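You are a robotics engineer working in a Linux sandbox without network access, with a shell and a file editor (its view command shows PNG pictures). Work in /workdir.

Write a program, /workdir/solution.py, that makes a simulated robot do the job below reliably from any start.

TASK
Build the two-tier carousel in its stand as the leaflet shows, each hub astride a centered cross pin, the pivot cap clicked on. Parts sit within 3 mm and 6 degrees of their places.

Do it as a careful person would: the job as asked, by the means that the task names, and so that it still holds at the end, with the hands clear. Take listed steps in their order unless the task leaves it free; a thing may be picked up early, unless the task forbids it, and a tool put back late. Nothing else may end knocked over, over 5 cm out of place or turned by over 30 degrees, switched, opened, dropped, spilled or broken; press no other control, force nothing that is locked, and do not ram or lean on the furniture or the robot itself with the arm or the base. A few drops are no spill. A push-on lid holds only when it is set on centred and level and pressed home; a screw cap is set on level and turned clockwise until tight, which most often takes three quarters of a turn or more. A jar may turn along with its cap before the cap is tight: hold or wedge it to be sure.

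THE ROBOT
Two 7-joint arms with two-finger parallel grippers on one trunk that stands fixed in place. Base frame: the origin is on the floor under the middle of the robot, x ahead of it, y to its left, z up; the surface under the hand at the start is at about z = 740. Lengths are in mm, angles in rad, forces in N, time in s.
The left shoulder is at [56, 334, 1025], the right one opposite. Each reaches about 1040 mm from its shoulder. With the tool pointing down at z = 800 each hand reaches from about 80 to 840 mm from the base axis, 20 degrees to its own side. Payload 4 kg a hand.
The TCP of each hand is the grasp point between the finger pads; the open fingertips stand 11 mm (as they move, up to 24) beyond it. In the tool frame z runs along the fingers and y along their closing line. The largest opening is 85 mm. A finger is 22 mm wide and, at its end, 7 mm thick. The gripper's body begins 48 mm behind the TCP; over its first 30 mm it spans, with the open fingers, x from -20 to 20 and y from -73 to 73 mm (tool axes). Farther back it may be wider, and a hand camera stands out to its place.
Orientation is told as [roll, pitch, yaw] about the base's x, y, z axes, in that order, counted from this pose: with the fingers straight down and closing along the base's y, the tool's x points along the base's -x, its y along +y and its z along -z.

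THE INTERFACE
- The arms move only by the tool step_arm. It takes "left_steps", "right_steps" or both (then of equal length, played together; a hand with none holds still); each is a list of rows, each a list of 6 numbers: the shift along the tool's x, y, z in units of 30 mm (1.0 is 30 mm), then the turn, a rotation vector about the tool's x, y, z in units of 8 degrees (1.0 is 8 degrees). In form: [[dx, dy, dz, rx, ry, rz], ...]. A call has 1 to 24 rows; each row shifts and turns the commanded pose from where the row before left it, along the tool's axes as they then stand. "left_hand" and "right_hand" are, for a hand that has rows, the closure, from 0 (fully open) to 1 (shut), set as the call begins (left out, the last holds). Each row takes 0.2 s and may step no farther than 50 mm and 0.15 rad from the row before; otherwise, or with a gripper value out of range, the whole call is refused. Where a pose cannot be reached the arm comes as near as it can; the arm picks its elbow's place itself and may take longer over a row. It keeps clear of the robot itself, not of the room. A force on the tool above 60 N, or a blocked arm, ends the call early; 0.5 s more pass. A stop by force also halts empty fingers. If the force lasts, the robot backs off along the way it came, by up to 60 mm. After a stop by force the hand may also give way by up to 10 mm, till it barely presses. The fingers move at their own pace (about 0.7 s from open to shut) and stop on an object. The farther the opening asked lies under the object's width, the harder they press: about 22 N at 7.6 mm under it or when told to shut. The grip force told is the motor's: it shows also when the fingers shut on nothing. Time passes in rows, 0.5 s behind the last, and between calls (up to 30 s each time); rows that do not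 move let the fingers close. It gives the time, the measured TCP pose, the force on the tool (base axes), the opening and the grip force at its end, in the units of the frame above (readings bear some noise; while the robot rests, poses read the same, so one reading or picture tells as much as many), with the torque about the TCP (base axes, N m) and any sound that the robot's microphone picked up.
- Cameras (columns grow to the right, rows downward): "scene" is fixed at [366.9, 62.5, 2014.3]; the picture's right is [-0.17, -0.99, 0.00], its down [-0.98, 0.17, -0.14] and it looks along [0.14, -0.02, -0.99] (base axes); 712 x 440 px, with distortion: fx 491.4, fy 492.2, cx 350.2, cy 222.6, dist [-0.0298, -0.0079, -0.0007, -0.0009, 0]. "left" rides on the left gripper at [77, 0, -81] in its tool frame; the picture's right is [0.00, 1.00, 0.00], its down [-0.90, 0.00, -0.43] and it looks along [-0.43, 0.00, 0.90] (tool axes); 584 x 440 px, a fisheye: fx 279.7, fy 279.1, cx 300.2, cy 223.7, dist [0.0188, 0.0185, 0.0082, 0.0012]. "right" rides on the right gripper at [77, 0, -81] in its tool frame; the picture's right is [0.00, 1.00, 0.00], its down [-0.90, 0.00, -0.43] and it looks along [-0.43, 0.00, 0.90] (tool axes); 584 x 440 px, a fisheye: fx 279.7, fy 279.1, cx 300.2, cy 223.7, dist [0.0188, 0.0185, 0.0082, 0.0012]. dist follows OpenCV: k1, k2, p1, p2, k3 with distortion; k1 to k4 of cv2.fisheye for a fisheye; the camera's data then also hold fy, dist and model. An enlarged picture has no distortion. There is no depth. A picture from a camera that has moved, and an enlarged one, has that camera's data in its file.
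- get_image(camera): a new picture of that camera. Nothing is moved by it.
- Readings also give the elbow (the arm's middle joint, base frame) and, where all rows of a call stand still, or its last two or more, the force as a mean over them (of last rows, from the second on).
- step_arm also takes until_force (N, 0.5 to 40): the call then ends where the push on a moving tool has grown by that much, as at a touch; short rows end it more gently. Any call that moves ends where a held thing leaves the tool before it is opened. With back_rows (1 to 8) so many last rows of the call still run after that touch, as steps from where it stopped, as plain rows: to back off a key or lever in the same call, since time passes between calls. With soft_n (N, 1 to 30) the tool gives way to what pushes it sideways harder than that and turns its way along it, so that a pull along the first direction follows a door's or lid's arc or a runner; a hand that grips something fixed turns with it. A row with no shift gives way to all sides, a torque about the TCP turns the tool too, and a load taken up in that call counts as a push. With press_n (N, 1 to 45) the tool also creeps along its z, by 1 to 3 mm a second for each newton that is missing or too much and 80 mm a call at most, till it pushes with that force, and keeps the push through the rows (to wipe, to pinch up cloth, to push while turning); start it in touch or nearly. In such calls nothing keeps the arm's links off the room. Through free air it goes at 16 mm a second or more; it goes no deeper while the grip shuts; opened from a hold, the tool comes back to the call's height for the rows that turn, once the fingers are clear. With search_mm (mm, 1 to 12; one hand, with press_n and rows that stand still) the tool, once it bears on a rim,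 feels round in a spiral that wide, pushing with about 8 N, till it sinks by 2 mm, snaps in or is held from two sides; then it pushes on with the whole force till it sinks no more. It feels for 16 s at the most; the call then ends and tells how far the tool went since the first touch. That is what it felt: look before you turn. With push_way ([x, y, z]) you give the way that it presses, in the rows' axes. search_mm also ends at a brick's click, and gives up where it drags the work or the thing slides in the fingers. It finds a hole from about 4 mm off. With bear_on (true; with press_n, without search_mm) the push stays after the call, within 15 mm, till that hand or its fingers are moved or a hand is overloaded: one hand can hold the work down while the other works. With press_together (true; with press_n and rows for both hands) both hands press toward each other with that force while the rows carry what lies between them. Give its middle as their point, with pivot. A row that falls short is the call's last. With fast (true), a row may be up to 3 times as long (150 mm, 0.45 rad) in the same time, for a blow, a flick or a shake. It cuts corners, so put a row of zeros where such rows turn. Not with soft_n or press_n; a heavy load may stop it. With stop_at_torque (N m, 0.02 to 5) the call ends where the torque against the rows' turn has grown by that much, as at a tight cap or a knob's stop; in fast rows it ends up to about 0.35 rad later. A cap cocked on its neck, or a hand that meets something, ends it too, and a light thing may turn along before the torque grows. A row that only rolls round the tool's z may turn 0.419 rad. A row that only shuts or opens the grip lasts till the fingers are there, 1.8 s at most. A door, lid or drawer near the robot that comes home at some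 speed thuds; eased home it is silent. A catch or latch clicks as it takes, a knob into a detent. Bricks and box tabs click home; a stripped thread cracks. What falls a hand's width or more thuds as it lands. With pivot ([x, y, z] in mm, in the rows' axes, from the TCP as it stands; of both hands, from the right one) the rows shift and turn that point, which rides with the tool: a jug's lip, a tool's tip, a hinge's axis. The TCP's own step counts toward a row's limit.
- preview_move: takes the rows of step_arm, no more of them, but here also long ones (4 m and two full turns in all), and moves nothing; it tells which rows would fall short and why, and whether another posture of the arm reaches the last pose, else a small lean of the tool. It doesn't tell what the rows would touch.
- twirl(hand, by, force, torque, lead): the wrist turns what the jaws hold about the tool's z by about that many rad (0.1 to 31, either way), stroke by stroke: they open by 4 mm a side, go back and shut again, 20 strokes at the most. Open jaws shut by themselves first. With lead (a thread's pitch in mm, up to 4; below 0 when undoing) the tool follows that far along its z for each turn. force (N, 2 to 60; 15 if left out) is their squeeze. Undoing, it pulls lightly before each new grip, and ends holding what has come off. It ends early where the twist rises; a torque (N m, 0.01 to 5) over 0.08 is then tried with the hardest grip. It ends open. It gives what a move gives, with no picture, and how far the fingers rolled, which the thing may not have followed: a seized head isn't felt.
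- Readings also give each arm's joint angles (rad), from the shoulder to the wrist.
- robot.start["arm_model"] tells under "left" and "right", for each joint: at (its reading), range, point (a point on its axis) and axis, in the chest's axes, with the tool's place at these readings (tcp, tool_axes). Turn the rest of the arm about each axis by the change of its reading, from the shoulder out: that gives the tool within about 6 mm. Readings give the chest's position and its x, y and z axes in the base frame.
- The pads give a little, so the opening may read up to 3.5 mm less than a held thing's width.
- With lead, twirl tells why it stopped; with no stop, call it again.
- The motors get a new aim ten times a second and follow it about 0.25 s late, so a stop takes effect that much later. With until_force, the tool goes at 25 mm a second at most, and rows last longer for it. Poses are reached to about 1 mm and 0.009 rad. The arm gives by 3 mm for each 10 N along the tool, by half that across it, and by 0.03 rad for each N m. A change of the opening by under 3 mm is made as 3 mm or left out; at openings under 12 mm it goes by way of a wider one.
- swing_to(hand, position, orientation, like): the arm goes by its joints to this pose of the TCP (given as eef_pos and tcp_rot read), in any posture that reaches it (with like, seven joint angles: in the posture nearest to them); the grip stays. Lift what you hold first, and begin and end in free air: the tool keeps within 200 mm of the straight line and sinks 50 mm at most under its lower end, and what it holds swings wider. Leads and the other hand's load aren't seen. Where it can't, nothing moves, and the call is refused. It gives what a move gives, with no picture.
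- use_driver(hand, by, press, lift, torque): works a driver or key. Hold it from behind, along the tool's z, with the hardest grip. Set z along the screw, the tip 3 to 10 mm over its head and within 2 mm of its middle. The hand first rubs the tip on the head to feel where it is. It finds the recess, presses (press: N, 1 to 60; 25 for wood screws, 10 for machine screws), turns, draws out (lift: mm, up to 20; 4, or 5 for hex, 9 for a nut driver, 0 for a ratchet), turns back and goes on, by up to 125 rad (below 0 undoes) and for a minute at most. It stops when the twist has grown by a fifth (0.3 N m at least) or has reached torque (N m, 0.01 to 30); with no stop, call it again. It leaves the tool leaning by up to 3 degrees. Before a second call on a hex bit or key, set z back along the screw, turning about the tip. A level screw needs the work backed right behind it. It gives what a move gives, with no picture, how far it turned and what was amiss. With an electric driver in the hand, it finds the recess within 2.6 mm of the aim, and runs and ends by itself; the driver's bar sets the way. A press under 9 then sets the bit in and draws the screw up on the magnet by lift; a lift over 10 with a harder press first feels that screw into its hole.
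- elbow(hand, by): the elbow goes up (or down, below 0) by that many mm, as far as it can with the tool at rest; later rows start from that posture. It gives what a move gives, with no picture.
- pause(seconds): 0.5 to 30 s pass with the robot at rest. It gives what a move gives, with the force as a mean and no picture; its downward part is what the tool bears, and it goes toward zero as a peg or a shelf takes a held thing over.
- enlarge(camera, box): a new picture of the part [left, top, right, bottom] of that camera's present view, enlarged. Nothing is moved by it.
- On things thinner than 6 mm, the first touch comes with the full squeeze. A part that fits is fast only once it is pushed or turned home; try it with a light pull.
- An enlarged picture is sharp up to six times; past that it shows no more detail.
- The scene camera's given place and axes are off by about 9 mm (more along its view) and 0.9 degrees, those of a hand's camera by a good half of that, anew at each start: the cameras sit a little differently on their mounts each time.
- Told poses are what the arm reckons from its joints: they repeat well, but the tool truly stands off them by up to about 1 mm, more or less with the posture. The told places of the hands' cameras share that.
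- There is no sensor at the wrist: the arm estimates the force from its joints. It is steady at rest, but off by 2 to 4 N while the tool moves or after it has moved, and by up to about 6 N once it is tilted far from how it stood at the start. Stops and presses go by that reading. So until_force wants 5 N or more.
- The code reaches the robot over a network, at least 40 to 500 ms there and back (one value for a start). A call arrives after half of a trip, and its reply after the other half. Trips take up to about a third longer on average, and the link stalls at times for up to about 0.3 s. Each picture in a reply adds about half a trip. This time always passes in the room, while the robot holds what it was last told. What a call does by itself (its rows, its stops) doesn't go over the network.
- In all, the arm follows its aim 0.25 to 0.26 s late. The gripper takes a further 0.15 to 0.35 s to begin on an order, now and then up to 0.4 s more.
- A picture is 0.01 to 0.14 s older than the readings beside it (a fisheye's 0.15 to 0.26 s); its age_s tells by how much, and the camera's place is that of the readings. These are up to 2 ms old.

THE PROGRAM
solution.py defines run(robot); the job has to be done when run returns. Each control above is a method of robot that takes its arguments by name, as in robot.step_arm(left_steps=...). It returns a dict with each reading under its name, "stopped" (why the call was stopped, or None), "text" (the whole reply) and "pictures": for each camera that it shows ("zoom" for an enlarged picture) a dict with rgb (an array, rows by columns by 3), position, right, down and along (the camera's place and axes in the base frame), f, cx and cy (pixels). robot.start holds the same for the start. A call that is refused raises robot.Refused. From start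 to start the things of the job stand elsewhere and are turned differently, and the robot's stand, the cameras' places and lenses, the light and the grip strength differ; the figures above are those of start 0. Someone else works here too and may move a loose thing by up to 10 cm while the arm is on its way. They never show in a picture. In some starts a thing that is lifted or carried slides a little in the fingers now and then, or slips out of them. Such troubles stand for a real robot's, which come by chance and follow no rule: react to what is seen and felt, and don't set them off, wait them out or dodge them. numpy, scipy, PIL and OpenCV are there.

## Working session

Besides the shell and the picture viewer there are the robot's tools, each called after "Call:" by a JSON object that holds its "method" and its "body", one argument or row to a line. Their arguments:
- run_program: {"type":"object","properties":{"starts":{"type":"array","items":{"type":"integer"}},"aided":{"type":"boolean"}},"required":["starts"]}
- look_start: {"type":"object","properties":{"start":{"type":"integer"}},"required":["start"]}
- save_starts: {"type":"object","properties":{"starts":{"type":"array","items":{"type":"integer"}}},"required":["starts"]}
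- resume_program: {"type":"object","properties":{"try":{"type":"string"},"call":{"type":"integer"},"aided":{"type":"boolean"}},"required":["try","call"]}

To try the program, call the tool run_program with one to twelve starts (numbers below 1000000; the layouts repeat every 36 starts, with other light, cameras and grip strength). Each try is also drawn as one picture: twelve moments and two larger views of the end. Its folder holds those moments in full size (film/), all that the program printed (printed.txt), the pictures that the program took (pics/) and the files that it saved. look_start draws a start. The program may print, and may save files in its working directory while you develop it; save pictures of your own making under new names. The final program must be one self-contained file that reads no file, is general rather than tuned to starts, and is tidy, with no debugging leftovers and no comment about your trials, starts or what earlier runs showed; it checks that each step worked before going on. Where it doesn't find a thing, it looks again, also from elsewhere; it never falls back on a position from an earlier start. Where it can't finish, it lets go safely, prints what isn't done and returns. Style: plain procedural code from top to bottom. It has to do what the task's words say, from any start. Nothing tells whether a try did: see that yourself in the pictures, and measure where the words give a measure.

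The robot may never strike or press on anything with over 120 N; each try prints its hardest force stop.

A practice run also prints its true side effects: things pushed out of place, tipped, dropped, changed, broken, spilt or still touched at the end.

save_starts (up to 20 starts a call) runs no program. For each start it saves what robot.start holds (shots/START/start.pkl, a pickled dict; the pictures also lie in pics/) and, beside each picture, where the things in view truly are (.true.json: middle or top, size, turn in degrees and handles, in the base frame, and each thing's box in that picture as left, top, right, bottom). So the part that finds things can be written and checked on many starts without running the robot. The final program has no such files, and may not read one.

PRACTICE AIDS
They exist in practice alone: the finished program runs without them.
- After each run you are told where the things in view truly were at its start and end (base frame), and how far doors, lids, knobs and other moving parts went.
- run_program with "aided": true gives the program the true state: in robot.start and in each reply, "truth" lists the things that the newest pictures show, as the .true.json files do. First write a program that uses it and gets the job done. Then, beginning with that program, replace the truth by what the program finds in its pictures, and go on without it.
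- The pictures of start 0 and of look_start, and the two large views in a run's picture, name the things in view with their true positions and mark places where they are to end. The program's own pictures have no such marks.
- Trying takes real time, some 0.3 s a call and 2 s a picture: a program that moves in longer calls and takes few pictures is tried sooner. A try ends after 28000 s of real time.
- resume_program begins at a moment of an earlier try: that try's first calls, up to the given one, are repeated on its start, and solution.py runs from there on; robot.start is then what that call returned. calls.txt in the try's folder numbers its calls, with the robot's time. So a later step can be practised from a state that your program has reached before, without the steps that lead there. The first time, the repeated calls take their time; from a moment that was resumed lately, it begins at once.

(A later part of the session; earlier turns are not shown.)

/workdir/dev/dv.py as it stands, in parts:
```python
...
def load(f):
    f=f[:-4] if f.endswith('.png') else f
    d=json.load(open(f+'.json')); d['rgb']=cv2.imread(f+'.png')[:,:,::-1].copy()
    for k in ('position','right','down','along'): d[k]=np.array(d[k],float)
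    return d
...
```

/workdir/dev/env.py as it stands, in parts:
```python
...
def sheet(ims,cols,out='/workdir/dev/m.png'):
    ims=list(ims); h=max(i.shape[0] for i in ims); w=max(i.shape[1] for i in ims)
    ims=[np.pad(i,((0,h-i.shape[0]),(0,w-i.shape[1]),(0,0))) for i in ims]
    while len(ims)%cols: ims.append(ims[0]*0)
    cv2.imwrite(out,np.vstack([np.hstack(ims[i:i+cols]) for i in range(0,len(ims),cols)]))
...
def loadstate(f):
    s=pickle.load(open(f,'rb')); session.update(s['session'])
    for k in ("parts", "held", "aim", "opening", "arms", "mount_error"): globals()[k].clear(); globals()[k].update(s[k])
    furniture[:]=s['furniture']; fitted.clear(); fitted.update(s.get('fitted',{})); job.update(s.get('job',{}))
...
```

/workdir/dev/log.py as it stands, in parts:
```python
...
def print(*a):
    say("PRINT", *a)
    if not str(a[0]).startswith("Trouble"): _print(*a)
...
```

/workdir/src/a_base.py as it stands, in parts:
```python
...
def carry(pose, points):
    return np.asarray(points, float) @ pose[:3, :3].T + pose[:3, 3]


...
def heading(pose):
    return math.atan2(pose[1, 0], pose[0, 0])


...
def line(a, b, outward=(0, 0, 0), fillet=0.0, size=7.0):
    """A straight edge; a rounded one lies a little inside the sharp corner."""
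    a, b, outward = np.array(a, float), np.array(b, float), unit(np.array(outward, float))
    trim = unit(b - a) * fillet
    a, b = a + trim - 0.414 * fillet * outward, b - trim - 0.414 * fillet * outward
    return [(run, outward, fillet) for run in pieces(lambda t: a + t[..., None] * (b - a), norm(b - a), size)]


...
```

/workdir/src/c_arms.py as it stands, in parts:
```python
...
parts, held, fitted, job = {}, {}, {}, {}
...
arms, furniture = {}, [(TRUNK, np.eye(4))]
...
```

```bash
cd /workdir; cat dev/log.py; cat dev/build.py; cat dev/r_cap.py; cat dev/r_top.py; cat dev/env.py; cat dev/sub.py; ls; ls tries 2>/dev/null | tail
```

```text
import pickle as _pickle, time as _time
np.set_printoptions(suppress=True, precision=2, linewidth=170)
_LOG = open("log.txt", "a")
_DEV = dict(n=0, views=0, fits=0)
def say(*a):
    _LOG.write(" ".join(map(str, a)) + "\n"); _LOG.flush()
_print = print
def print(*a):
    say("PRINT", *a)
    if not str(a[0]).startswith("Trouble"): _print(*a)
def desc(T):
    return f"{np.round(T[:3,3],2)} rpy {np.round(Rotation.from_matrix(T[:3,:3]).as_euler('xyz',degrees=True),2)}"
_call = call
def call(control, **a):
    try: r = _call(control, **a)
    except session["robot"].Refused as e:
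        say("  REFUSED", control, e); _DEV["n"] += 1; raise
    except Slip as e:
        _DEV["n"] += 1; say(f"  #{_DEV['n']} t{now['time']:.0f} SLIP in {control}", e, desc(parts[str(e).split(" slipped")[0][4:]]), now["text"].splitlines()[-1][:150]); raise
    _DEV["n"] += 1
    if control == "swing_to" and np.abs(joints(a["hand"]) - a["like"]).max() > 0.3: say("  POSTURE DIFFERS", np.array(a["like"]))
    h = a.get("hand") or a.get("camera") or ("left" if "left_steps" in a else "right" if "right_steps" in a else _DEV.get("h", "right")); _DEV["h"] = h
    o = {k: v for k, v in a.items() if k not in ("hand", "camera", "position", "orientation", "like", h + "_steps", "seconds")}
    if control == "pause": say(f"  #{_DEV['n']} pause miss", gap(aim[h], tool(h)) * [1,1,1,57.3,57.3,57.3], "F", now[h+'_force'])
    elif control != "enlarge":
        say(f"  #{_DEV['n']} t{now['time']:.0f} {control[:5]} {h[0]} n{len(a.get(h + '_steps', []))} {o or ''} p{now[h+'_eef_pos']} F{now[h+'_force']} M{now[h+'_moment']} w{now[h+'_width']} q{np.round(joints(h),2)}", r or "", now.get("sound", "") or "")
        pass
    extra = [l for l in now["text"].splitlines() if not l.startswith(("left_", "right_", "chest", "time", "stopped in row", "left joints", "right joints"))]
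    if extra and control not in ("enlarge", "get_image"): say("     text:", " | ".join(extra))
    return r
def pack(v):
    return dict(v, image=cv2.imencode(".png", np.round(np.exp(v["image"]) - 12).astype(np.uint8))[1])
_look = look
def look(*a, **k):
    v = _look(*a, **k); v["id"] = _DEV["n"]
    _pickle.dump(pack(v), open(f"v{v['id']:04d}.pkl", "wb"))
    return v
def snapshot(tag):
    _pickle.dump(dict(n=_DEV["n"], parts=parts, held=held, fitted=fitted, job=job, aim=aim, opening=opening, arms=arms, furniture=furniture, mount_error=mount_error,
                      session={k: v for k, v in session.items() if k != "robot"}), open(f"s_{tag}.pkl", "wb"))
    say("SNAPSHOT", tag, "call", _DEV["n"])
def restore(robot, path):
    s = _pickle.load(open(path, "rb")); _DEV["n"] = s["n"]; now.update(robot.start); session.update(s["session"], robot=robot)
    fitted.update(s.get("fitted", {})); job.update(s.get("job", {}))
    for k in ("parts", "held", "aim", "opening", "arms", "mount_error"): globals()[k].update(s[k])
    furniture[:] = s["furniture"]
_fit = refit
def refit(kind, guess, views, spread, basis=None, others=()):
    t = _time.time(); pose, support = _fit(kind, guess, views, spread, basis, others)
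    if _DEV.get("fitlog", True):
        _DEV["fits"] += 1; ids = [v.get("id") for v in views]; inhand = np.allclose(views[0]["tool"], np.eye(4))
        b = guess if basis is None else basis
        say(f"   fit{_DEV['fits']} {kind}{' INHAND' if inhand else ''} v{ids} s={support:.2f} d={np.round(gap(b, pose @ inv(guess) @ b) * [1,1,1,57.3,57.3,57.3], 2)} {desc(pose)} {_time.time()-t:.1f}s")
        _pickle.dump(dict(kind=kind, guess=guess, pose=pose, ids=ids, spread=spread, basis=basis, others=others, inhand=inhand, support=support, floor=views[0]["floor"], mount=dict(mount_error)), open(f"f{_DEV['fits']:04d}.pkl", "wb"))
    return pose, support
_survey = survey
def survey():
    _DEV["fitlog"] = False; t = _time.time(); _survey(); _DEV["fitlog"] = True
    say("survey took", round(_time.time() - t), "mount", {h: np.round(m * [1,1,1,57.3,57.3,57.3], 2) for h, m in mount_error.items()})
    for n, p in parts.items(): say("   ", n, desc(p))
    snapshot("survey")

def _traced(f):
    def g(*a, **k):
        say(">>", f.__name__, *[x for x in a if isinstance(x, (str, float))])
        try: r = f(*a, **k)
        except Trouble as e:
            if not hasattr(e, "told"): say("TROUBLE in", f.__name__, e); e.told = 1; _DEV["tr"] = _DEV.get("tr", 0) + 1; snapshot("trouble%d" % _DEV["tr"])
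            raise
        if f.__name__ == "misfit": say("RESULT", a[1], round(r, 2), gap(seat_of(a[1]), parts[a[1]]) * [1, 1, 1, 57.3, 57.3, 57.3])
        if f.__name__ == "refind": say("REFOUND", a[0], desc(parts[a[0]]))
        if f.__name__ == "fetch": snapshot(a[0].replace(" ", "") + "_held")
        return r
    return g
for _n in "hover search fetch hand_over present enter feed misfit regrasp withdraw put_back refind refind_stand witness recover press_cap".split(): globals()[_n] = _traced(globals()[_n])
_install = install
def install(name):
    say("=====", name); _install(name); snapshot(name.replace(" ", ""))
_sightings = sightings
def sightings(kinds, resting, *a):
    r = _sightings(kinds, resting, *a)
    say("  sightings", kinds, round(resting[2, 3]), "tilt", round(math.degrees(math.acos(resting[2, 2]))), [(np.round(f[kinds[0]][0][:2, 3]).tolist(), round(clearness(f), 2)) for f in r]); return r
_trace = trace
def trace(name, views):
    r = _trace(name, views); say("  trace", r, desc(parts[name])); return r
"""build.py [devscript]: concatenates src/*.py (+ dev logging + a dev script) into solution.py"""
import sys,glob
s="\n\n".join(open(f).read().rstrip("\n")+"\n" for f in sorted(glob.glob('/workdir/src/*.py')))
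if len(sys.argv)>1:
    s+="\n\n"+open('/workdir/dev/log.py').read()
    for f in sys.argv[1:]:
        if f!='log': s+="\n\n"+open(f).read()
open('/workdir/solution.py','w').write(s)
compile(s,'solution.py','exec')
_present2 = present
_DEV["drops"] = 0
_R = np.random.default_rng(int(_time.time()))
class Again(Exception): pass
def present(hand):
    name, in_hand = held[hand]
    if name != "cap": return _present2(hand)
    if _DEV["drops"]: _print("RECOVERED after calls", _DEV["n"] - _DEV["t0"], "from", _DEV.get("where"))
    if _DEV["drops"] >= 5: return _present2(hand)
    _DEV["drops"] += 1
    base, seats, gates = site(name)
    q, ease = postures(hand, [placing_way("cap", parts[base] @ seat, in_hand, gates) for seat in seats], opening[hand])
    path = route(hand, q[np.argmax(ease)])
    share = _R.uniform(0.1, 0.55) * (len(path) - 1); k = int(share)
    for node in path[1:k + 1]: swing(hand, node)
    swing(hand, path[k] + (share - k) * (path[k + 1] - path[k]))
    way = unit(gap(tool(hand), forward(hand, path[k + 1])[0][0])[:3])
    held.pop(hand); parts[name] = tool(hand) @ in_hand; opening[hand] = 47
    say("DROP", name, desc(parts[name])); _print("DROP", np.round(parts[name][:3, 3]), "pole", np.round(parts["pole"][:2, 3]))
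    call("step_arm", **{hand + "_steps": [[*(way * 0.5), 0, 0, 0]] * 4, hand + "_hand": 1 - 47 / 85}); aim[hand] = tool(hand)
    _DEV["t0"] = _DEV["n"]
    raise Again()
_refind2 = refind
def refind(name):
    _refind2(name)
    _DEV["where"] = (np.round(parts[name][:3, 3]).tolist(), round(math.degrees(math.acos(min(1, parts[name][2, 2])))))
_install2 = install
def install(name):
    first = True
    while True:
        try:
            if not first:
                job.clear(); refind(name)
            return _install3(name, not first)
        except Again: first = False
def _install3(name, upset):
    global recover
    _recover = recover
    def marked():
        job["upset"] = job["upset"] or upset; _recover()
    recover = marked
    try: _install2(name)
    finally: recover = _recover
TESTS = ["cap", "hub 1", "collar 1", "partition 1", "cap", "hub 2", "collar 2", "cap"]
def drop(hand, R):
    name, in_hand = held[hand]; kind = kind_of(name)
    low, high = ([560, 80, 830], [780, 420, 950]) if kind == "partition" else ([600, -560, 830], [780, -200, 930])
    poses = [shift(*R.uniform(low, high)) @ turn(z=R.uniform(0, 6.3)) @ turn(y=R.uniform(-1.9, 1.9)) @ inv(in_hand) for _ in range(60)]
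    begin(hand, [[p] for p in poses], np.array([0.2 + abs((p @ in_hand)[2, 2] - 1) for p in poses]))
    held.pop(hand); parts[name] = tool(hand) @ in_hand
    say("DROP", name, desc(parts[name])); grip(hand, jaw_room(kind)); call("pause", seconds=3)
def run(robot):
    connect(robot); survey(); install("pole")
    R = np.random.default_rng(int(abs(now["left_eef_pos"][0]) * 10 + abs(parts["cap"][1, 3])))
    for name in TESTS:
        if name not in parts: continue
        say("=====", name); job.clear(); job.update(upset=False, rough=False, shunned=[]); lost = False; t0 = _DEV["n"]
        try:
            try: fetch(name)
            except Lost: refind(name); job["upset"] = True; fetch(name)
            if job["rough"]: hand_over(job["hand"])
            drop(job["hand"], R); job["upset"] = lost = True
            for k in range(7):
                if lost: refind(name)
                try:
                    lost = False; recover()
                    if not held: fetch(name)
                    at = job["origin"][:3, 3]; was = round(math.degrees(math.acos(job["origin"][2, 2])))
                    if job["rough"]: hand_over(job["hand"])
                    h = job["hand"]; before = held[h][1]
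                    ok = measure_load(h, look(h, *focus(kind_of(name), tool(h) @ before)))
                    _print("OK", name, "tilt", was, "at", np.round(at), "tries", k + 1, "calls", _DEV["n"] - t0, ok, np.round(gap(inv(job["grasp"]), held[h][1]) * [1, 1, 1, 57, 57, 57], 1))
                    break
                except Trouble as t: say("PRINT", t); lost = is_lost(name, t)
            else: raise Trouble("five tries")
            if kind_of(name) == "partition": present(h); feed(h); say("MISFIT", misfit(h, name))
            else:
                spots = [shift(x, y, TABLE_Z) @ s for x in (300, 420, 540, 640) for y in (-620, 560, -200, 150) for s in spins(4)]
                spots = [p for p in spots if p[0, 3] > parts["socket"][0, 3] - 60 and min(distance(MODELS[kind_of(n)], q, p[:3, 3]) for n, q in parts.items()) > 60]
                ease = postures(h, [[shift(z=z) @ p @ inv(held[h][1]) for z in (HOVER, 0)] for p in spots], opening[h], floor=TABLE_Z)[1]
                job["origin"] = spots[np.argmax(ease)]
                try: put_back(h)
                except NoWay: _print("(no spot)"); n, ih = held.pop(h); parts[n] = tool(h) @ ih; grip(h, 85); parts.pop(n)
        except Trouble as t:
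            _print("FAILED", name, t)
            for h in list(held): n, ih = held.pop(h); parts[n] = tool(h) @ ih; grip(h, 85)
    stand_clear()
import glob,pickle,time,sys,json
for _f in sorted(glob.glob('/workdir/src/*.py')): exec(compile(open(_f).read(),_f,'exec'))
np.set_printoptions(suppress=True,precision=2,linewidth=170)
def desc(T): return f"{np.round(T[:3,3],2)} rpy {np.round(Rotation.from_matrix(T[:3,:3]).as_euler('xyz',degrees=True),2)}"
def sheet(ims,cols,out='/workdir/dev/m.png'):
    ims=list(ims); h=max(i.shape[0] for i in ims); w=max(i.shape[1] for i in ims)
    ims=[np.pad(i,((0,h-i.shape[0]),(0,w-i.shape[1]),(0,0))) for i in ims]
    while len(ims)%cols: ims.append(ims[0]*0)
    cv2.imwrite(out,np.vstack([np.hstack(ims[i:i+cols]) for i in range(0,len(ims),cols)]))
def picture(v):
    return np.clip((np.exp(v['image'])-12)*(150/np.percentile(np.exp(v['image']),70)),0,255).astype(np.uint8)[...,::-1].copy()
def overlay(things,v,size=None,text=''):
    im=picture(v)
    for (kind,pose,others),col in zip(things,[(0,0,255),(0,255,0),(255,0,0),(0,255,255)]*9):
        runs=visible_edges(kind,pose,v,others)
        for run in project(v,runs)[0]:
            for p in run[1::4]: cv2.circle(im,tuple(int(round(c*8)) for c in p),9,col,-1,cv2.LINE_AA,3)
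    im=im[::-1,::-1].copy()
    im=cv2.resize(im,(size,size),interpolation=cv2.INTER_AREA) if size else im
    cv2.putText(im,text,(3,12),0,0.42,(0,255,255),1)
    return im
def offline(n=0):
    s=pickle.load(open(f'/workdir/shots/{n}/start.pkl','rb')); now.update(s)
    for h in HANDS: learn_arm(h,s); opening[h]=85; mount_error[h]=np.zeros(6)
    return s
def loadview(f):
    v=pickle.load(open(f,'rb')); v.setdefault('load',[]); v['image']=np.log(cv2.imdecode(v['image'],cv2.IMREAD_COLOR).astype(np.float32)+12); return v
def loadviews(run): return [loadview(f) for f in sorted(glob.glob(f'/workdir/runs/{run}/v0*.pkl'))]
def loadstate(f):
    s=pickle.load(open(f,'rb')); session.update(s['session'])
    for k in ("parts", "held", "aim", "opening", "arms", "mount_error"): globals()[k].clear(); globals()[k].update(s[k])
    furniture[:]=s['furniture']; fitted.clear(); fitted.update(s.get('fitted',{})); job.update(s.get('job',{}))
def loadfit(run,n,also=()):
    f=pickle.load(open(f'/workdir/runs/{run}/f{n:04d}.pkl','rb')); mount_error.update(f['mount'])
    vs=[dict(loadview(f'/workdir/runs/{run}/v{i:04d}.pkl'),floor=f['floor']) for i in f['ids']]
    if f['inhand']: vs=[dict(v,tool=np.eye(4),load=[]) for v in vs]
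    f['views']=vs; return f
import re
def state(run,tag):
    loadstate(f'/workdir/runs/{run}/s_{tag}.pkl'); n=pickle.load(open(f'/workdir/runs/{run}/s_{tag}.pkl','rb'))['n']
    for l in open(f'/workdir/runs/{run}/log.txt'):
        m=re.match(r'\s+#(\d+) t\d+ \S+ (\w) .*q\[([^\]]*)\]',l)
        if m and int(m[1])<=n:
            h={'r':'right','l':'left'}[m[2]]; now[h+'_joint angles']=np.array(m[3].split(),float)
    for h in HANDS:
        now[h+'_eef_pos']=aim[h][:3,3]; now[h+'_tcp_rot']=Rotation.from_matrix((aim[h]@lean(0))[:3,:3]).as_euler('xyz')
def sub(f,a,b):
    f='/workdir/src/'+dict(a='a_base',b='b_vision',c='c_arms',d='d_find',e='e_handle',f='f_run')[f]+'.py'
    s=open(f).read(); assert s.count(a)==1,(f,a,s.count(a)); open(f,'w').write(s.replace(a,b))
def swap(f,first,upto,new):
    f='/workdir/src/'+dict(a='a_base',b='b_vision',c='c_arms',d='d_find',e='e_handle',f='f_run')[f]+'.py'
    s=open(f).read(); assert s.count(first)==1,(first,s.count(first)); a=s.index(first); b=s.index(upto,a+1) if upto else len(s); open(f,'w').write(s[:a]+new+s[b:])
dev
pics
runs
shots
solution.py
src
src_old018
src_old019
src_old021
src_old024
src_old027
src_old031
src_old033
start0
```

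```bash
cd /workdir && ls runs | tr '\n' ' ' | tail -c 1500; echo; for r in 025 026 027 033; do for d in runs/${r}*; do grep -h "SLIP" $d/log.txt 2>/dev/null | sed "s|^|$d |" | cut -c1-170; done; done
```

```text
025_start36 025_start38 025_start41 025_start43 025_start46 025_start48 026_start37 026_start39 026_start40 026_start42 026_start44 026_start45 026_start47 026_start49 027_start37 027_start40 027_start44 027_start50 027_start51 027_start52 027_start53 027_start54 027_start55 030_start40 031_start36 031_start38 031_start41 032_start36 032_start39 032_start42 032_start43 033_start72 033_start74 033_start77 033_start79 033_start82 033_start84 033_start87 033_start90 
runs/026_start37   #229 t349 SLIP in swing_to the hub 1 slipped out of the fingers [ 703.69 -232.42  867.48] rpy [ 0.08 -0.69 -0.61] stopped (right hand): the held thing 
runs/026_start40   #288 t407 SLIP in step_arm the tray 1 slipped out of the fingers [493.67 318.94 820.12] rpy [-0.09  0.23 96.12] stopped in row 4 (left hand): the held 
runs/027_start37   #464 t655 SLIP in swing_to the tray 1 slipped out of the fingers [ 408.14  197.89 1061.72] rpy [ -4.98   0.96 137.11] stopped (left hand): the held thi
runs/027_start37   #570 t794 SLIP in step_arm the partition 1 slipped out of the fingers [521.87  24.02 909.59] rpy [-0.11  0.   61.17] stopped in row 2 (left hand): the 
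runs/027_start40   #288 t409 SLIP in swing_to the tray 1 slipped out of the fingers [ 527.22  196.32 1020.17] rpy [ 0.09  3.5  70.49] stopped (left hand): the held thing 
runs/027_start40   #1074 t1430 SLIP in swing_to the cap slipped out of the fingers [ 834.52 -411.83 1046.37] rpy [  1.71 -11.77  41.01] stopped (right hand): the held thi
runs/027_start44   #249 t413 SLIP in step_arm the hub 1 slipped out of the fingers [ 605.82 -324.46  783.27] rpy [ 0.09 -0.11 -0.21] stopped in row 7 (right hand): the he
runs/027_start44   #557 t898 SLIP in step_arm the partition 4 slipped out of the fingers [618.47 177.03 841.8 ] rpy [  0.11   0.23 178.22] stopped in row 4 (left hand): t
runs/027_start50   #1049 t1381 SLIP in swing_to the cap slipped out of the fingers [ 758.74 -239.3   916.85] rpy [-0.55 -0.61 72.25] stopped (right hand): the held thing 
runs/027_start53   #391 t621 SLIP in step_arm the partition 1 slipped out of the fingers [666.43 335.85 848.3 ] rpy [-0.28  0.23  0.13] stopped in row 4 (left hand): the 
runs/027_start53   #1212 t1849 SLIP in swing_to the cap slipped out of the fingers [ 662.95 -290.69 1003.79] rpy [ -0.02   0.83 123.06] stopped (right hand): the held thi
runs/027_start54   #348 t521 SLIP in step_arm the partition 1 slipped out of the fingers [714.43 285.04 796.59] rpy [-0.11 -0.17  0.02] stopped in row 7 (left hand): the 
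runs/027_start54   #685 t1008 SLIP in step_arm the hub 2 slipped out of the fingers [ 684.78 -391.39  784.89] rpy [-0.11  0.09 -0.37] stopped in row 7 (right hand): the h
runs/027_start54   #867 t1253 SLIP in step_arm the partition 6 slipped out of the fingers [713.17 106.16 795.19] rpy [ 0.28 -0.29  0.09] stopped in row 7 (left hand): the
runs/033_start79   #398 t596 SLIP in swing_to the partition 2 slipped out of the fingers [ 624.54 -220.18 1073.43] rpy [-11.    27.22 110.01] stopped (left hand): the hel
runs/033_start79   #476 t711 SLIP in step_arm the partition 2 slipped out of the fingers [ 693.92 -300.63  788.72] rpy [ 90.15   0.29 146.88] chest axes: [[1.0, 0.0, 0.0]
runs/033_start79   #666 t973 SLIP in step_arm the partition 2 slipped out of the fingers [ 698.42 -298.17  770.5 ] rpy [ 90.87   0.58 147.4 ] stopped in row 3 (right hand
runs/033_start82   #451 t753 SLIP in step_arm the hub 1 slipped out of the fingers [ 770.79 -199.81  833.01] rpy [-0.28 -0.3  88.95] stopped in row 4 (right hand): the he
runs/033_start82   #475 t789 SLIP in swing_to the hub 1 slipped out of the fingers [ 831.86  -88.71 1034.88] rpy [  7.05  55.89 162.45] stopped (right hand): the held thi
runs/033_start87   #168 t301 SLIP in swing_to the pin 1 slipped out of the fingers [647.28  69.41 992.85] rpy [123.39 -29.23  24.38] stopped (right hand): the held thing 
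```

```bash
cd /workdir && python3 dev/build.py log && cat > dev/t_leaf.py <<'E'
exec(open('/workdir/dev/env.py').read())
ims=[]
for run in ['033_start72','033_start74','033_start77','033_start79','033_start82','033_start84','033_start87','033_start90']:
    loadstate(f'/workdir/runs/{run}/s_survey.pkl')
    n=pickle.load(open(f'/workdir/runs/{run}/s_survey.pkl','rb'))['n']
    st=int(run.split('start')[1])%36
    s=pickle.load(open(f'/workdir/shots/{st}/start.pkl','rb')); p=s['pictures']['scene']
    im=p['rgb'][...,::-1].copy(); im=cv2.resize(im,None,fx=1.1,fy=1.1)
    def pr(X):
        d=np.array(X,float)-p['position']; z=d@p['along']
        return (int(1.1*(p['cx']+p['f']*(d@p['right'])/z)),int(1.1*(p['cy']+p['f']*(d@p['down'])/z)))
    mats=[f[1][:3,3] for f in furniture[-2:]]; lx=furniture[1][1][0,3]
    print(run,np.round(mats[0]),np.round(mats[1]),round(lx),[round(math.degrees(heading(f[1]))) for f in furniture[-2:]], np.round(parts['socket'][:2,3]))
    for sh,po in furniture[-2:]:
        a,b=sh['boxes'][0]
        cv2.polylines(im,[np.array([pr(carry(po,(x,y,0))) for x,y in ((a[0],a[1]),(b[0],a[1]),(b[0],b[1]),(a[0],b[1]))])],True,(0,0,255),1)
    c=(mats[0][1]+mats[1][1])/2
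    cv2.line(im,pr((lx,c-260,740)),pr((lx,c+260,740)),(255,0,0),1)
    ims.append(im[:330,100:700])
sheet(ims,3)
E
python3 dev/t_leaf.py
```

```text
033_start72 [765. 361. 760.] [ 773. -265.  760.] 877 [0, 3] [531.  46.]
033_start74 [616. 210. 760.] [ 617. -395.  760.] 713 [0, 85] [364. -96.]
033_start77 [714. 310. 760.] [ 723. -286.  760.] 826 [90, 0] [423.  65.]
033_start79 [723. 160. 760.] [ 728. -428.  760.] 816 [86, 88] [ 414. -158.]
033_start82 [772. 256. 760.] [ 774. -337.  760.] 871 [85, 90] [509. -74.]
033_start84 [717. 356. 760.] [ 727. -226.  760.] 823 [0, 1] [455. -26.]
033_start87 [651. 307. 760.] [ 678. -240.  760.] 773 [4, 4] [398.   4.]
033_start90 [715. 160. 760.] [ 718. -461.  760.] 814 [0, 0] [ 383. -147.]
```

View /workdir/dev/m.png

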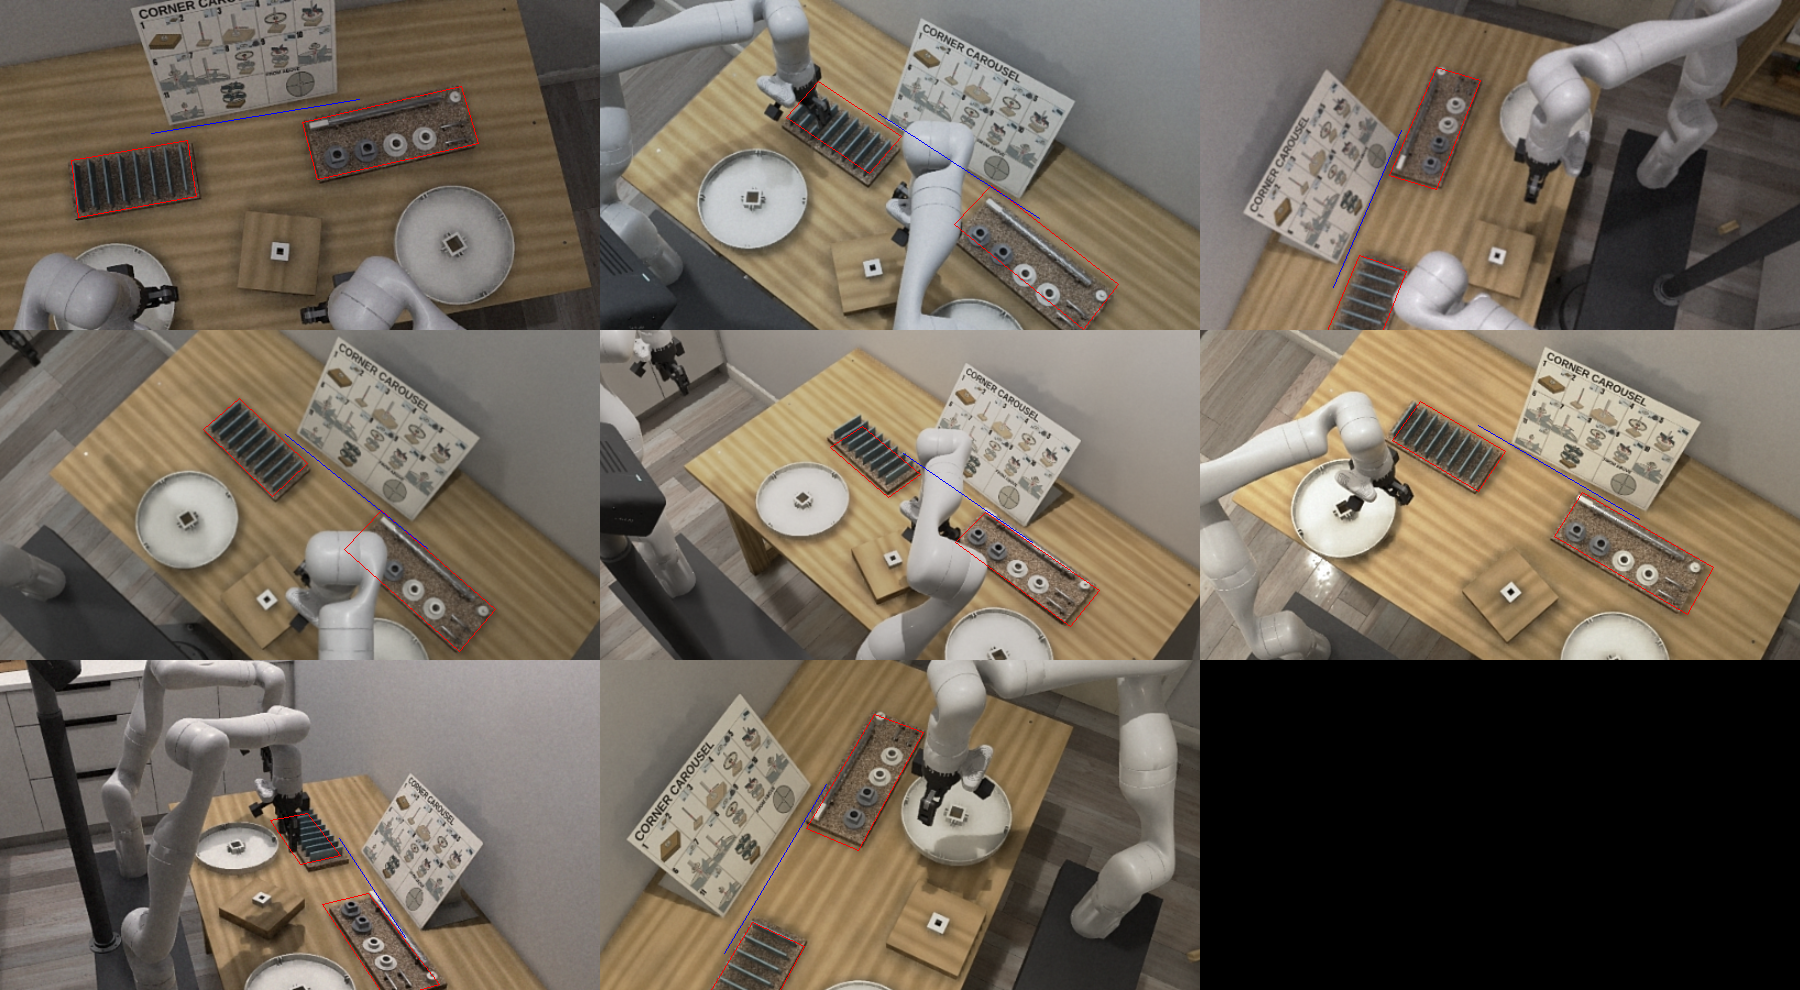

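```bash
cd /workdir && cat dev/show.sh; awk '/#398 /,0' runs/033_start79/log.txt | grep -v "pause miss" | grep -v " swing " | cut -c1-200 | sed 's/ q\[.*\]//' | head -120; grep -c "" runs/033_start79/log.txt; for d in runs/02[5-7]* runs/033*; do awk '/survey took/{exit} />> search/{print FILENAME}' $d/log.txt; done
```

```text
#!/bin/bash
# show.sh RUN FROM [TO]: log lines without joints/moments
sed -n "/$2/,/${3:-NEVER}/p" /workdir/runs/$1/log.txt | sed -E 's/ q\[[^]]*\]//; s/ M\[[^]]*\]//; s/ [0-9.]+s$//; s/\{.until_force.: /uf/; s/ +/ /g; s/\{.(right|left)_hand.: ([0-9.]{1,4})[0-9]*\}/g\2/' | sed -E "s/ stopped in row ([0-9]+) .*as much as was asked.*/ TOUCH\1/" | grep -v -e " pause " -e "text: .*joints allow a turn[^|]*|  *stopped in row.*" -e "text: .*TOUCH" | cut -c1-190
  #398 t596 SLIP in swing_to the partition 2 slipped out of the fingers [ 624.54 -220.18 1073.43] rpy [-11.    27.22 110.01] stopped (left hand): the held thing left the tool; the commanded pose is no
TROUBLE in present the partition 2 slipped out of the fingers
SNAPSHOT trouble1 call 398
PRINT Trouble: the partition 2 slipped out of the fingers.
>> refind partition 2
>> search
  sightings ['partition'] 771 tilt 0 [([683.0, -311.0], 0.37), ([708.0, -267.0], 0.42)]
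  sightings ['partition'] 762 tilt 90 [([693.0, -295.0], 0.5)]
  sightings ['partition'] 742 tilt 90 []
REFOUND partition 2 [ 693.21 -295.42  761.77] rpy [ 89.97  -0.03 144.3 ]
>> recover
>> fetch partition 2
>> hover partition 2
  #410 t613 step_ r n1 {'right_hand': 0.22352941176470587} p[624.3, -220.1, 1039.8] F[-0.6, -0.4, -0.5] M[0.02, -0.04, 0.04] w66.0  
  #412 t617 step_ r n1 {'right_hand': 0.0} p[664.1, -274.6, 836.1] F[-0.1, -1.0, -0.3] M[0.21, 0.06, 0.14] w85.1  
  #413 t618 step_ r n2  p[646.2, -298.8, 835.8] F[-0.4, 0.1, -0.5] M[0.0, -0.13, 0.04] w85.1  
  #416 t621 step_ r n3  p[681.7, -250.0, 835.8] F[-0.2, -0.8, 0.0] M[0.21, -0.07, -0.04] w85.1  
  #419 t623 step_ r n2  p[663.4, -274.6, 836.0] F[-0.4, 0.2, -0.3] M[0.16, -0.11, -0.04] w85.1  
  #420 t625 step_ r n1 {'right_hand': 0.22352941176470587} p[663.5, -274.6, 836.4] F[-0.6, -0.1, -0.5] M[0.17, -0.1, -0.05] w66.0  
   fit83 partition v[415, 418] s=0.54 d=[ 0.48  0.01 -0.05 -0.09  0.97  0.18] [ 693.73 -295.43  761.83] rpy [ 90.6   -0.76 144.48] 0.1s
   fit84 partition v[415, 418] s=0.54 d=[ 0.48  0.01 -0.05 -0.09  0.97  0.18] [ 693.73 -295.43  761.83] rpy [ 90.6   -0.76 144.48] 0.1s
   fit85 partition v[415, 418] s=0.48 d=[ 0.47  0.05  0.7   2.09 -1.12  0.17] [ 693.71 -295.38  762.06] rpy [ 93.35  -0.33 144.48] 0.2s
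   fit86 partition v[415, 418] s=0.52 d=[ 0.49 -0.   -1.26 -4.77  4.75  0.36] [ 693.8  -295.42  761.67] rpy [ 90.88  -1.12 144.6 ] 0.2s
   fit87 partition v[415, 418] s=0.56 d=[-6.91 -2.49 -0.04 -0.6   1.49 -6.89] [ 693.79 -295.39  761.74] rpy [ 91.26  -0.97 144.56] 0.2s
   fit88 partition v[415, 418] s=0.53 d=[-6.91 -2.5   0.35  4.13 -1.42 -6.91] [ 693.8  -295.39  761.77] rpy [ 91.45  -1.   144.59] 0.2s
   fit89 partition v[415, 418] s=0.53 d=[-6.92 -2.54 -0.44 -5.05  4.47 -6.79] [ 693.8  -295.41  761.66] rpy [ 90.88  -1.14 144.6 ] 0.2s
   fit90 partition v[415, 418] s=0.56 d=[ 0.56 -7.81 -0.16 -0.47  1.55  7.42] [ 693.79 -295.38  761.76] rpy [ 91.32  -0.93 144.55] 0.2s
   fit91 partition v[415, 418] s=0.54 d=[ 0.57 -7.82  0.19  3.93 -1.96  7.4 ] [ 693.8  -295.38  761.77] rpy [ 91.42  -0.99 144.58] 0.2s
   fit92 partition v[415, 418] s=0.53 d=[ 0.55 -7.85 -0.59 -4.51  5.03  7.51] [ 693.79 -295.42  761.69] rpy [ 90.91  -1.09 144.59] 0.2s
  #421 t628 step_ r n5 {'until_force': 7} p[664.5, -274.4, 811.6] F[0.4, 0.5, -0.9] M[0.03, 0.02, -0.1] w66.0  
   fit93 partition v[423] s=0.68 d=[-0.05 -0.1   0.   -0.   -0.01 -0.02] [ 693.67 -295.53  761.83] rpy [ 90.6   -0.76 144.46] 0.1s
  #424 t632 step_ r n8 {'until_force': 8} p[663.8, -274.9, 781.8] F[0.0, -0.1, 0.0] M[0.06, -0.03, 0.04] w66.0  
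   fit94 partition v[426] s=0.64 d=[ 0.16  0.1   0.06 -0.   -0.01 -0.02] [ 693.83 -295.43  761.89] rpy [ 90.6   -0.75 144.45] 0.1s
  #427 t636 step_ r n1 {'right_hand': 0.5294117647058824} p[665.9, -274.1, 787.0] F[0.3, -1.8, 5.1] M[0.22, -0.08, 0.09] w40.5  
  #428 t638 step_ r n1 {'right_hand': 0.22352941176470587} p[665.9, -273.8, 787.1] F[0.3, -1.5, 0.0] M[0.32, -0.04, 0.03] w66.5  
  #429 t640 step_ r n3  p[664.1, -274.7, 837.6] F[0.0, -1.3, -0.5] M[0.28, -0.05, 0.05] w66.5  
TROUBLE in fetch the fingers missed the partition 2
SNAPSHOT trouble2 call 429
PRINT Trouble: the fingers missed the partition 2.
>> recover
>> fetch partition 2
>> hover partition 2
  #432 t652 step_ r n1 {'right_hand': 0.0} p[664.2, -274.8, 836.1] F[0.4, -0.3, -0.1] M[0.04, 0.03, -0.02] w85.1  
  #433 t653 step_ r n2  p[681.5, -249.6, 836.4] F[0.4, -0.1, -0.4] M[0.06, 0.05, 0.11] w85.1  
  #436 t656 step_ r n3  p[646.1, -298.3, 836.9] F[-0.5, -0.4, -0.2] M[0.15, -0.09, 0.04] w85.1  
  #439 t658 step_ r n2  p[664.3, -275.0, 835.1] F[-0.1, -0.7, 0.0] M[0.18, -0.06, 0.05] w85.1  
  #440 t660 step_ r n1 {'right_hand': 0.22352941176470587} p[664.3, -274.8, 836.6] F[-1.1, -0.1, 0.2] M[0.02, -0.15, 0.02] w66.5  
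   fit95 partition v[435, 438] s=0.57 d=[-1.21 -4.88  0.5  -0.57 -0.98  2.14] [ 692.93 -300.52  762.37] rpy [ 90.51   0.39 146.59] 0.1s
   fit96 partition v[435, 438] s=0.57 d=[-1.21 -4.88  0.5  -0.57 -0.98  2.14] [ 692.93 -300.52  762.37] rpy [ 90.51   0.39 146.59] 0.1s
   fit97 partition v[435, 438] s=0.50 d=[-0.99 -4.68  0.05  0.63 -2.17  2.73] [ 693.24 -300.37  761.64] rpy [ 94.59   0.69 147.18] 0.2s
   fit98 partition v[435, 438] s=0.61 d=[-1.29 -4.93 -0.49 -4.96  1.78  2.14] [ 692.87 -300.52  762.29] rpy [ 89.96   0.6  146.58] 0.2s
   fit99 partition v[435, 438] s=0.59 d=[-8.57 -7.71  0.47 -0.67 -1.12 -5.01] [ 692.93 -300.53  762.33] rpy [ 90.5    0.49 146.6 ] 0.2s
   fit100 partition v[435, 438] s=0.60 d=[-8.56 -7.68  0.67  3.62 -3.58 -4.99] [ 692.95 -300.49  762.21] rpy [ 91.29   0.4  146.63] 0.2s
   fit101 partition v[435, 438] s=0.61 d=[-8.57 -7.73  0.1  -5.61  1.82 -4.99] [ 692.94 -300.53  762.32] rpy [ 90.52   0.5  146.6 ] 0.2s
   fit102 partition v[435, 438] s=0.61 d=[ -0.9  -12.75   0.54  -0.65  -0.98   9.32] [ 692.93 -300.52  762.32] rpy [ 90.59   0.51 146.61] 0.2s
   fit103 partition v[435, 438] s=0.59 d=[ -0.88 -12.7    0.71   3.2   -3.86   9.35] [ 692.96 -300.47  762.2 ] rpy [ 91.53   0.4  146.65] 0.2s
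   fit104 partition v[435, 438] s=0.62 d=[ -0.92 -12.78   0.18  -5.07   2.5    9.32] [ 692.93 -300.53  762.32] rpy [ 90.48   0.49 146.6 ] 0.2s
  #441 t663 step_ r n6 {'until_force': 7} p[661.7, -280.3, 810.3] F[0.7, -0.2, 0.6] M[0.06, 0.09, 0.07] w66.5  
   fit105 partition v[443] s=0.67 d=[-0.26 -0.   -0.12  0.01  0.02  0.07] [ 692.69 -300.53  762.25] rpy [ 90.51   0.37 146.66] 0.1s
  #444 t667 step_ r n8 {'until_force': 8} p[662.6, -280.4, 780.3] F[-0.2, 0.0, -0.2] M[-0.02, -0.16, -0.04] w66.5  
   fit106 partition v[446] s=0.71 d=[ 0.11  0.05 -0.05  0.   -0.01  0.02] [ 692.8  -300.48  762.2 ] rpy [ 90.51   0.37 146.68] 0.1s
  #447 t670 step_ r n1 {'right_hand': 0.5294117647058824} p[662.7, -280.1, 781.2] F[0.0, 0.9, 1.1] M[-0.02, -0.23, 0.04] w49.9  
  #448 t672 step_ r n7 {'until_force': 15} p[662.9, -280.2, 806.3] F[0.6, -0.1, -0.3] M[0.04, 0.11, -0.01] w49.9  
  #449 t674 step_ r n4  p[662.8, -280.1, 861.1] F[0.3, -1.0, -1.2] M[0.22, -0.04, 0.16] w49.9  
SNAPSHOT partition2_held call 449
>> hand_over right
   fit107 partition INHAND v[451] s=0.48 d=[-0.   -0.67  0.   -0.16  0.   -0.31] [-35.82  -0.45  19.  ] rpy [-89.56   0.75  -0.31] 0.2s
TROUBLE in hand_over a place is out of the right arm's reach
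SNAPSHOT trouble3 call 451
PRINT Trouble: a place is out of the right arm's reach.
>> recover
>> withdraw right
>> put_back right
  #453 t681 step_ r n7 {'until_force': 7} p[662.8, -280.0, 799.6] F[0.5, -0.9, -1.2] M[0.14, 0.04, -0.1] w49.9  
   fit108 partition INHAND v[455] s=0.48 d=[-0.    0.43 -0.   -0.39  0.    0.24] [-35.82  -0.26  19.  ] rpy [-89.74   0.75   0.1 ] 0.1s
  #456 t685 step_ r n7 {'until_force': 7} p[662.7, -280.3, 781.2] F[-0.2, -0.3, -0.1] M[0.04, 0.04, 0.06] w49.9  
  #457 t686 step_ r n1 {'right_hand': 0.22352941176470587} p[662.7, -280.3, 781.1] F[-0.5, -0.5, -0.7] M[0.11, 0.07, 0.03] w66.0  
  #458 t688 step_ r n3  p[662.4, -280.3, 836.0] F[0.6, 0.1, -1.6] M[0.02, 0.08, 0.0] w66.0  
>> fetch partition 2
>> hover partition 2
  #460 t690 step_ r n1 {'right_hand': 0.0} p[662.7, -280.8, 835.8] F[0.2, -0.2, -1.9] M[0.05, -0.06, 0.07] w84.9  
  #461 t692 step_ r n2  p[679.1, -255.5, 835.7] F[-1.0, -0.6, -0.4] M[0.14, -0.25, 0.02] w84.9  
  #464 t694 step_ r n3  p[646.3, -305.0, 836.1] F[-0.6, 0.6, 0.0] M[-0.01, -0.06, -0.05] w84.9  
  #467 t697 step_ r n2  p[662.8, -281.0, 835.6] F[0.5, -0.2, -1.2] M[0.13, 0.06, 0.05] w84.9  
  #468 t698 step_ r n1 {'right_hand': 0.22352941176470587} p[663.0, -280.6, 835.9] F[0.1, -0.2, -1.2] M[0.07, 0.03, 0.1] w66.0  
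   fit109 partition v[463, 466] s=0.52 d=[ 0.71  0.17 -0.35  0.25  0.02  0.43] [ 693.48 -300.35  762.45] rpy [ 90.06   0.13 146.81] 0.2s
   fit110 partition v[463, 466] s=0.52 d=[ 0.71  0.17 -0.35  0.25  0.02  0.43] [ 693.48 -300.35  762.45] rpy [ 90.06   0.13 146.81] 0.2s
   fit111 partition v[463, 466] s=0.47 d=[ 0.49  0.6   0.38  1.92 -1.02  0.26] [ 693.24 -299.9   762.85] rpy [ 93.83   0.08 146.64] 0.2s
   fit112 partition v[463, 466] s=0.53 d=[ 0.69  0.12 -1.37 -4.33  3.08  0.43] [ 693.49 -300.36  762.4 ] rpy [ 89.84   0.09 146.83] 0.2s
   fit113 partition v[463, 466] s=0.53 d=[-6.62 -2.68 -0.4   0.42 -0.08 -6.71] [ 693.49 -300.36  762.4 ] rpy [ 89.89   0.11 146.83] 0.2s
   fit114 partition v[463, 466] s=0.54 d=[-6.72 -2.65 -0.2   5.34 -3.26 -6.57] [ 693.41 -300.31  762.26] rpy [ 89.78   0.43 146.93] 0.2s
   fit115 partition v[463, 466] s=0.49 d=[-6.57 -2.87 -0.48 -3.92  1.02 -7.04] [ 693.51 -300.54  762.69] rpy [ 88.47   1.32 146.56] 0.2s
   fit116 partition v[463, 466] s=0.53 d=[ 1.06 -7.69 -0.38  0.35 -0.02  7.63] [ 693.5  -300.35  762.4 ] rpy [ 89.94   0.12 146.85] 0.2s
   fit117 partition v[463, 466] s=0.53 d=[ 1.1  -7.65 -0.05  4.79 -3.4   7.78] [ 693.55 -300.3   762.38] rpy [ 90.08   0.16 146.98] 0.2s
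   fit118 partition v[463, 466] s=0.53 d=[ 1.05 -7.71 -0.74 -4.27  3.44  7.61] [ 693.5  -300.35  762.41] rpy [ 89.97   0.13 146.85] 0.2s
  #469 t702 step_ r n6 {'until_force': 7} p[662.9, -280.5, 812.1] F[0.2, -0.3, -0.1] M[0.1, -0.02, 0.2] w66.0  
   fit119 partition v[471] s=0.70 d=[-0.   -0.06 -0.09  0.01  0.01  0.04] [ 693.48 -300.41  762.36] rpy [ 90.06   0.12 146.85] 0.1s
  #472 t706 step_ r n8 {'until_force': 8} p[662.6, -280.6, 779.9] F[-0.9, -0.7, -0.2] M[0.22, -0.23, 0.1] w66.0  
   fit120 partition v[474] s=0.68 d=[-0.07  0.06 -0.06  0.01  0.01  0.01] [ 693.41 -300.36  762.3 ] rpy [ 90.05   0.1  146.86] 0.1s
  #475 t709 step_ r n1 {'right_hand': 0.5294117647058824} p[663.0, -280.6, 780.8] F[-0.2, -1.3, 0.7] M[0.02, -0.18, 0.03] w49.9  
  #476 t711 SLIP in step_arm the partition 2 slipped out of the fingers [ 693.92 -300.63  788.72] rpy [ 90.15   0.29 146.88] chest axes: [[1.0, 0.0, 0.0], [0.0, 1.0, 0.0], [0.0, 0.0, 1.0]]
TROUBLE in fetch the partition 2 slipped out of the fingers
SNAPSHOT trouble4 call 476
PRINT Trouble: the partition 2 slipped out of the fingers.
>> recover
>> fetch partition 2
>> hover partition 2
  #477 t713 step_ r n1 {'right_hand': 0.22352941176470587} p[663.1, -280.9, 806.3] F[-0.8, -0.6, -0.1] M[0.06, -0.01, 0.04] w66.0  
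  #479 t716 step_ r n1 {'right_hand': 0.0} p[663.1, -280.8, 836.1] F[0.3, -0.8, -1.8] M[0.09, 0.01, -0.01] w84.9  
  #480 t717 step_ r n2  p[679.7, -255.5, 835.4] F[-0.2, -1.0, -0.3] M[0.03, -0.06, -0.04] w84.9  
  #483 t720 step_ r n3  p[646.7, -306.2, 835.9] F[-1.0, 0.3, 0.5] M[-0.01, -0.13, 0.07] w84.9  
  #486 t723 step_ r n2  p[663.6, -280.6, 836.5] F[0.5, 0.4, -1.1] M[-0.1, -0.01, 0.11] w84.9  
  #487 t724 step_ r n1 {'right_hand': 0.22352941176470587} p[663.4, -280.6, 836.1] F[-0.2, 0.2, -1.2] M[0.01, -0.12, -0.02] w66.0  
   fit121 partition v[482, 485] s=0.48 d=[-1.86 -0.21 -0.33 -0.29 -0.13  2.41] [ 691.9  -300.79  762.01] rpy [ 90.23   0.37 149.26] 0.1s
   fit122 partition v[482, 485] s=0.48 d=[-1.86 -0.21 -0.33 -0.29 -0.13  2.41] [ 691.9  -300.79  762.01] rpy [ 90.23   0.37 149.26] 0.1s
   fit123 partition v[482, 485] s=0.56 d=[-1.75 -0.06  0.42  4.27 -3.1   2.99] [ 692.12 -300.66  761.81] rpy [ 90.52   0.5  149.82] 0.2s
   fit124 partition v[482, 485] s=0.55 d=[-1.89 -0.26 -1.33 -5.12  2.83  2.43] [ 691.9  -300.8   761.99] rpy [ 90.16   0.41 149.31] 0.2s
   fit125 partition v[482, 485] s=0.56 d=[-9.08 -3.38 -0.36 -0.25 -0.23 -4.68] [ 691.9  -300.8   761.98] rpy [ 90.18   0.42 149.34] 0.2s
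   fit126 partition v[482, 485] s=0.56 d=[-8.91 -3.27 -0.19  4.46 -2.82 -4.17] [ 692.13 -300.66  761.81] rpy [ 90.54   0.48 149.82] 0.2s
   fit127 partition v[482, 485] s=0.53 d=[-8.74 -3.02  1.01 -5.72  0.06 -3.95] [ 692.31 -300.39  763.84] rpy [ 89.42   2.72 150.2 ] 0.2s
976
```

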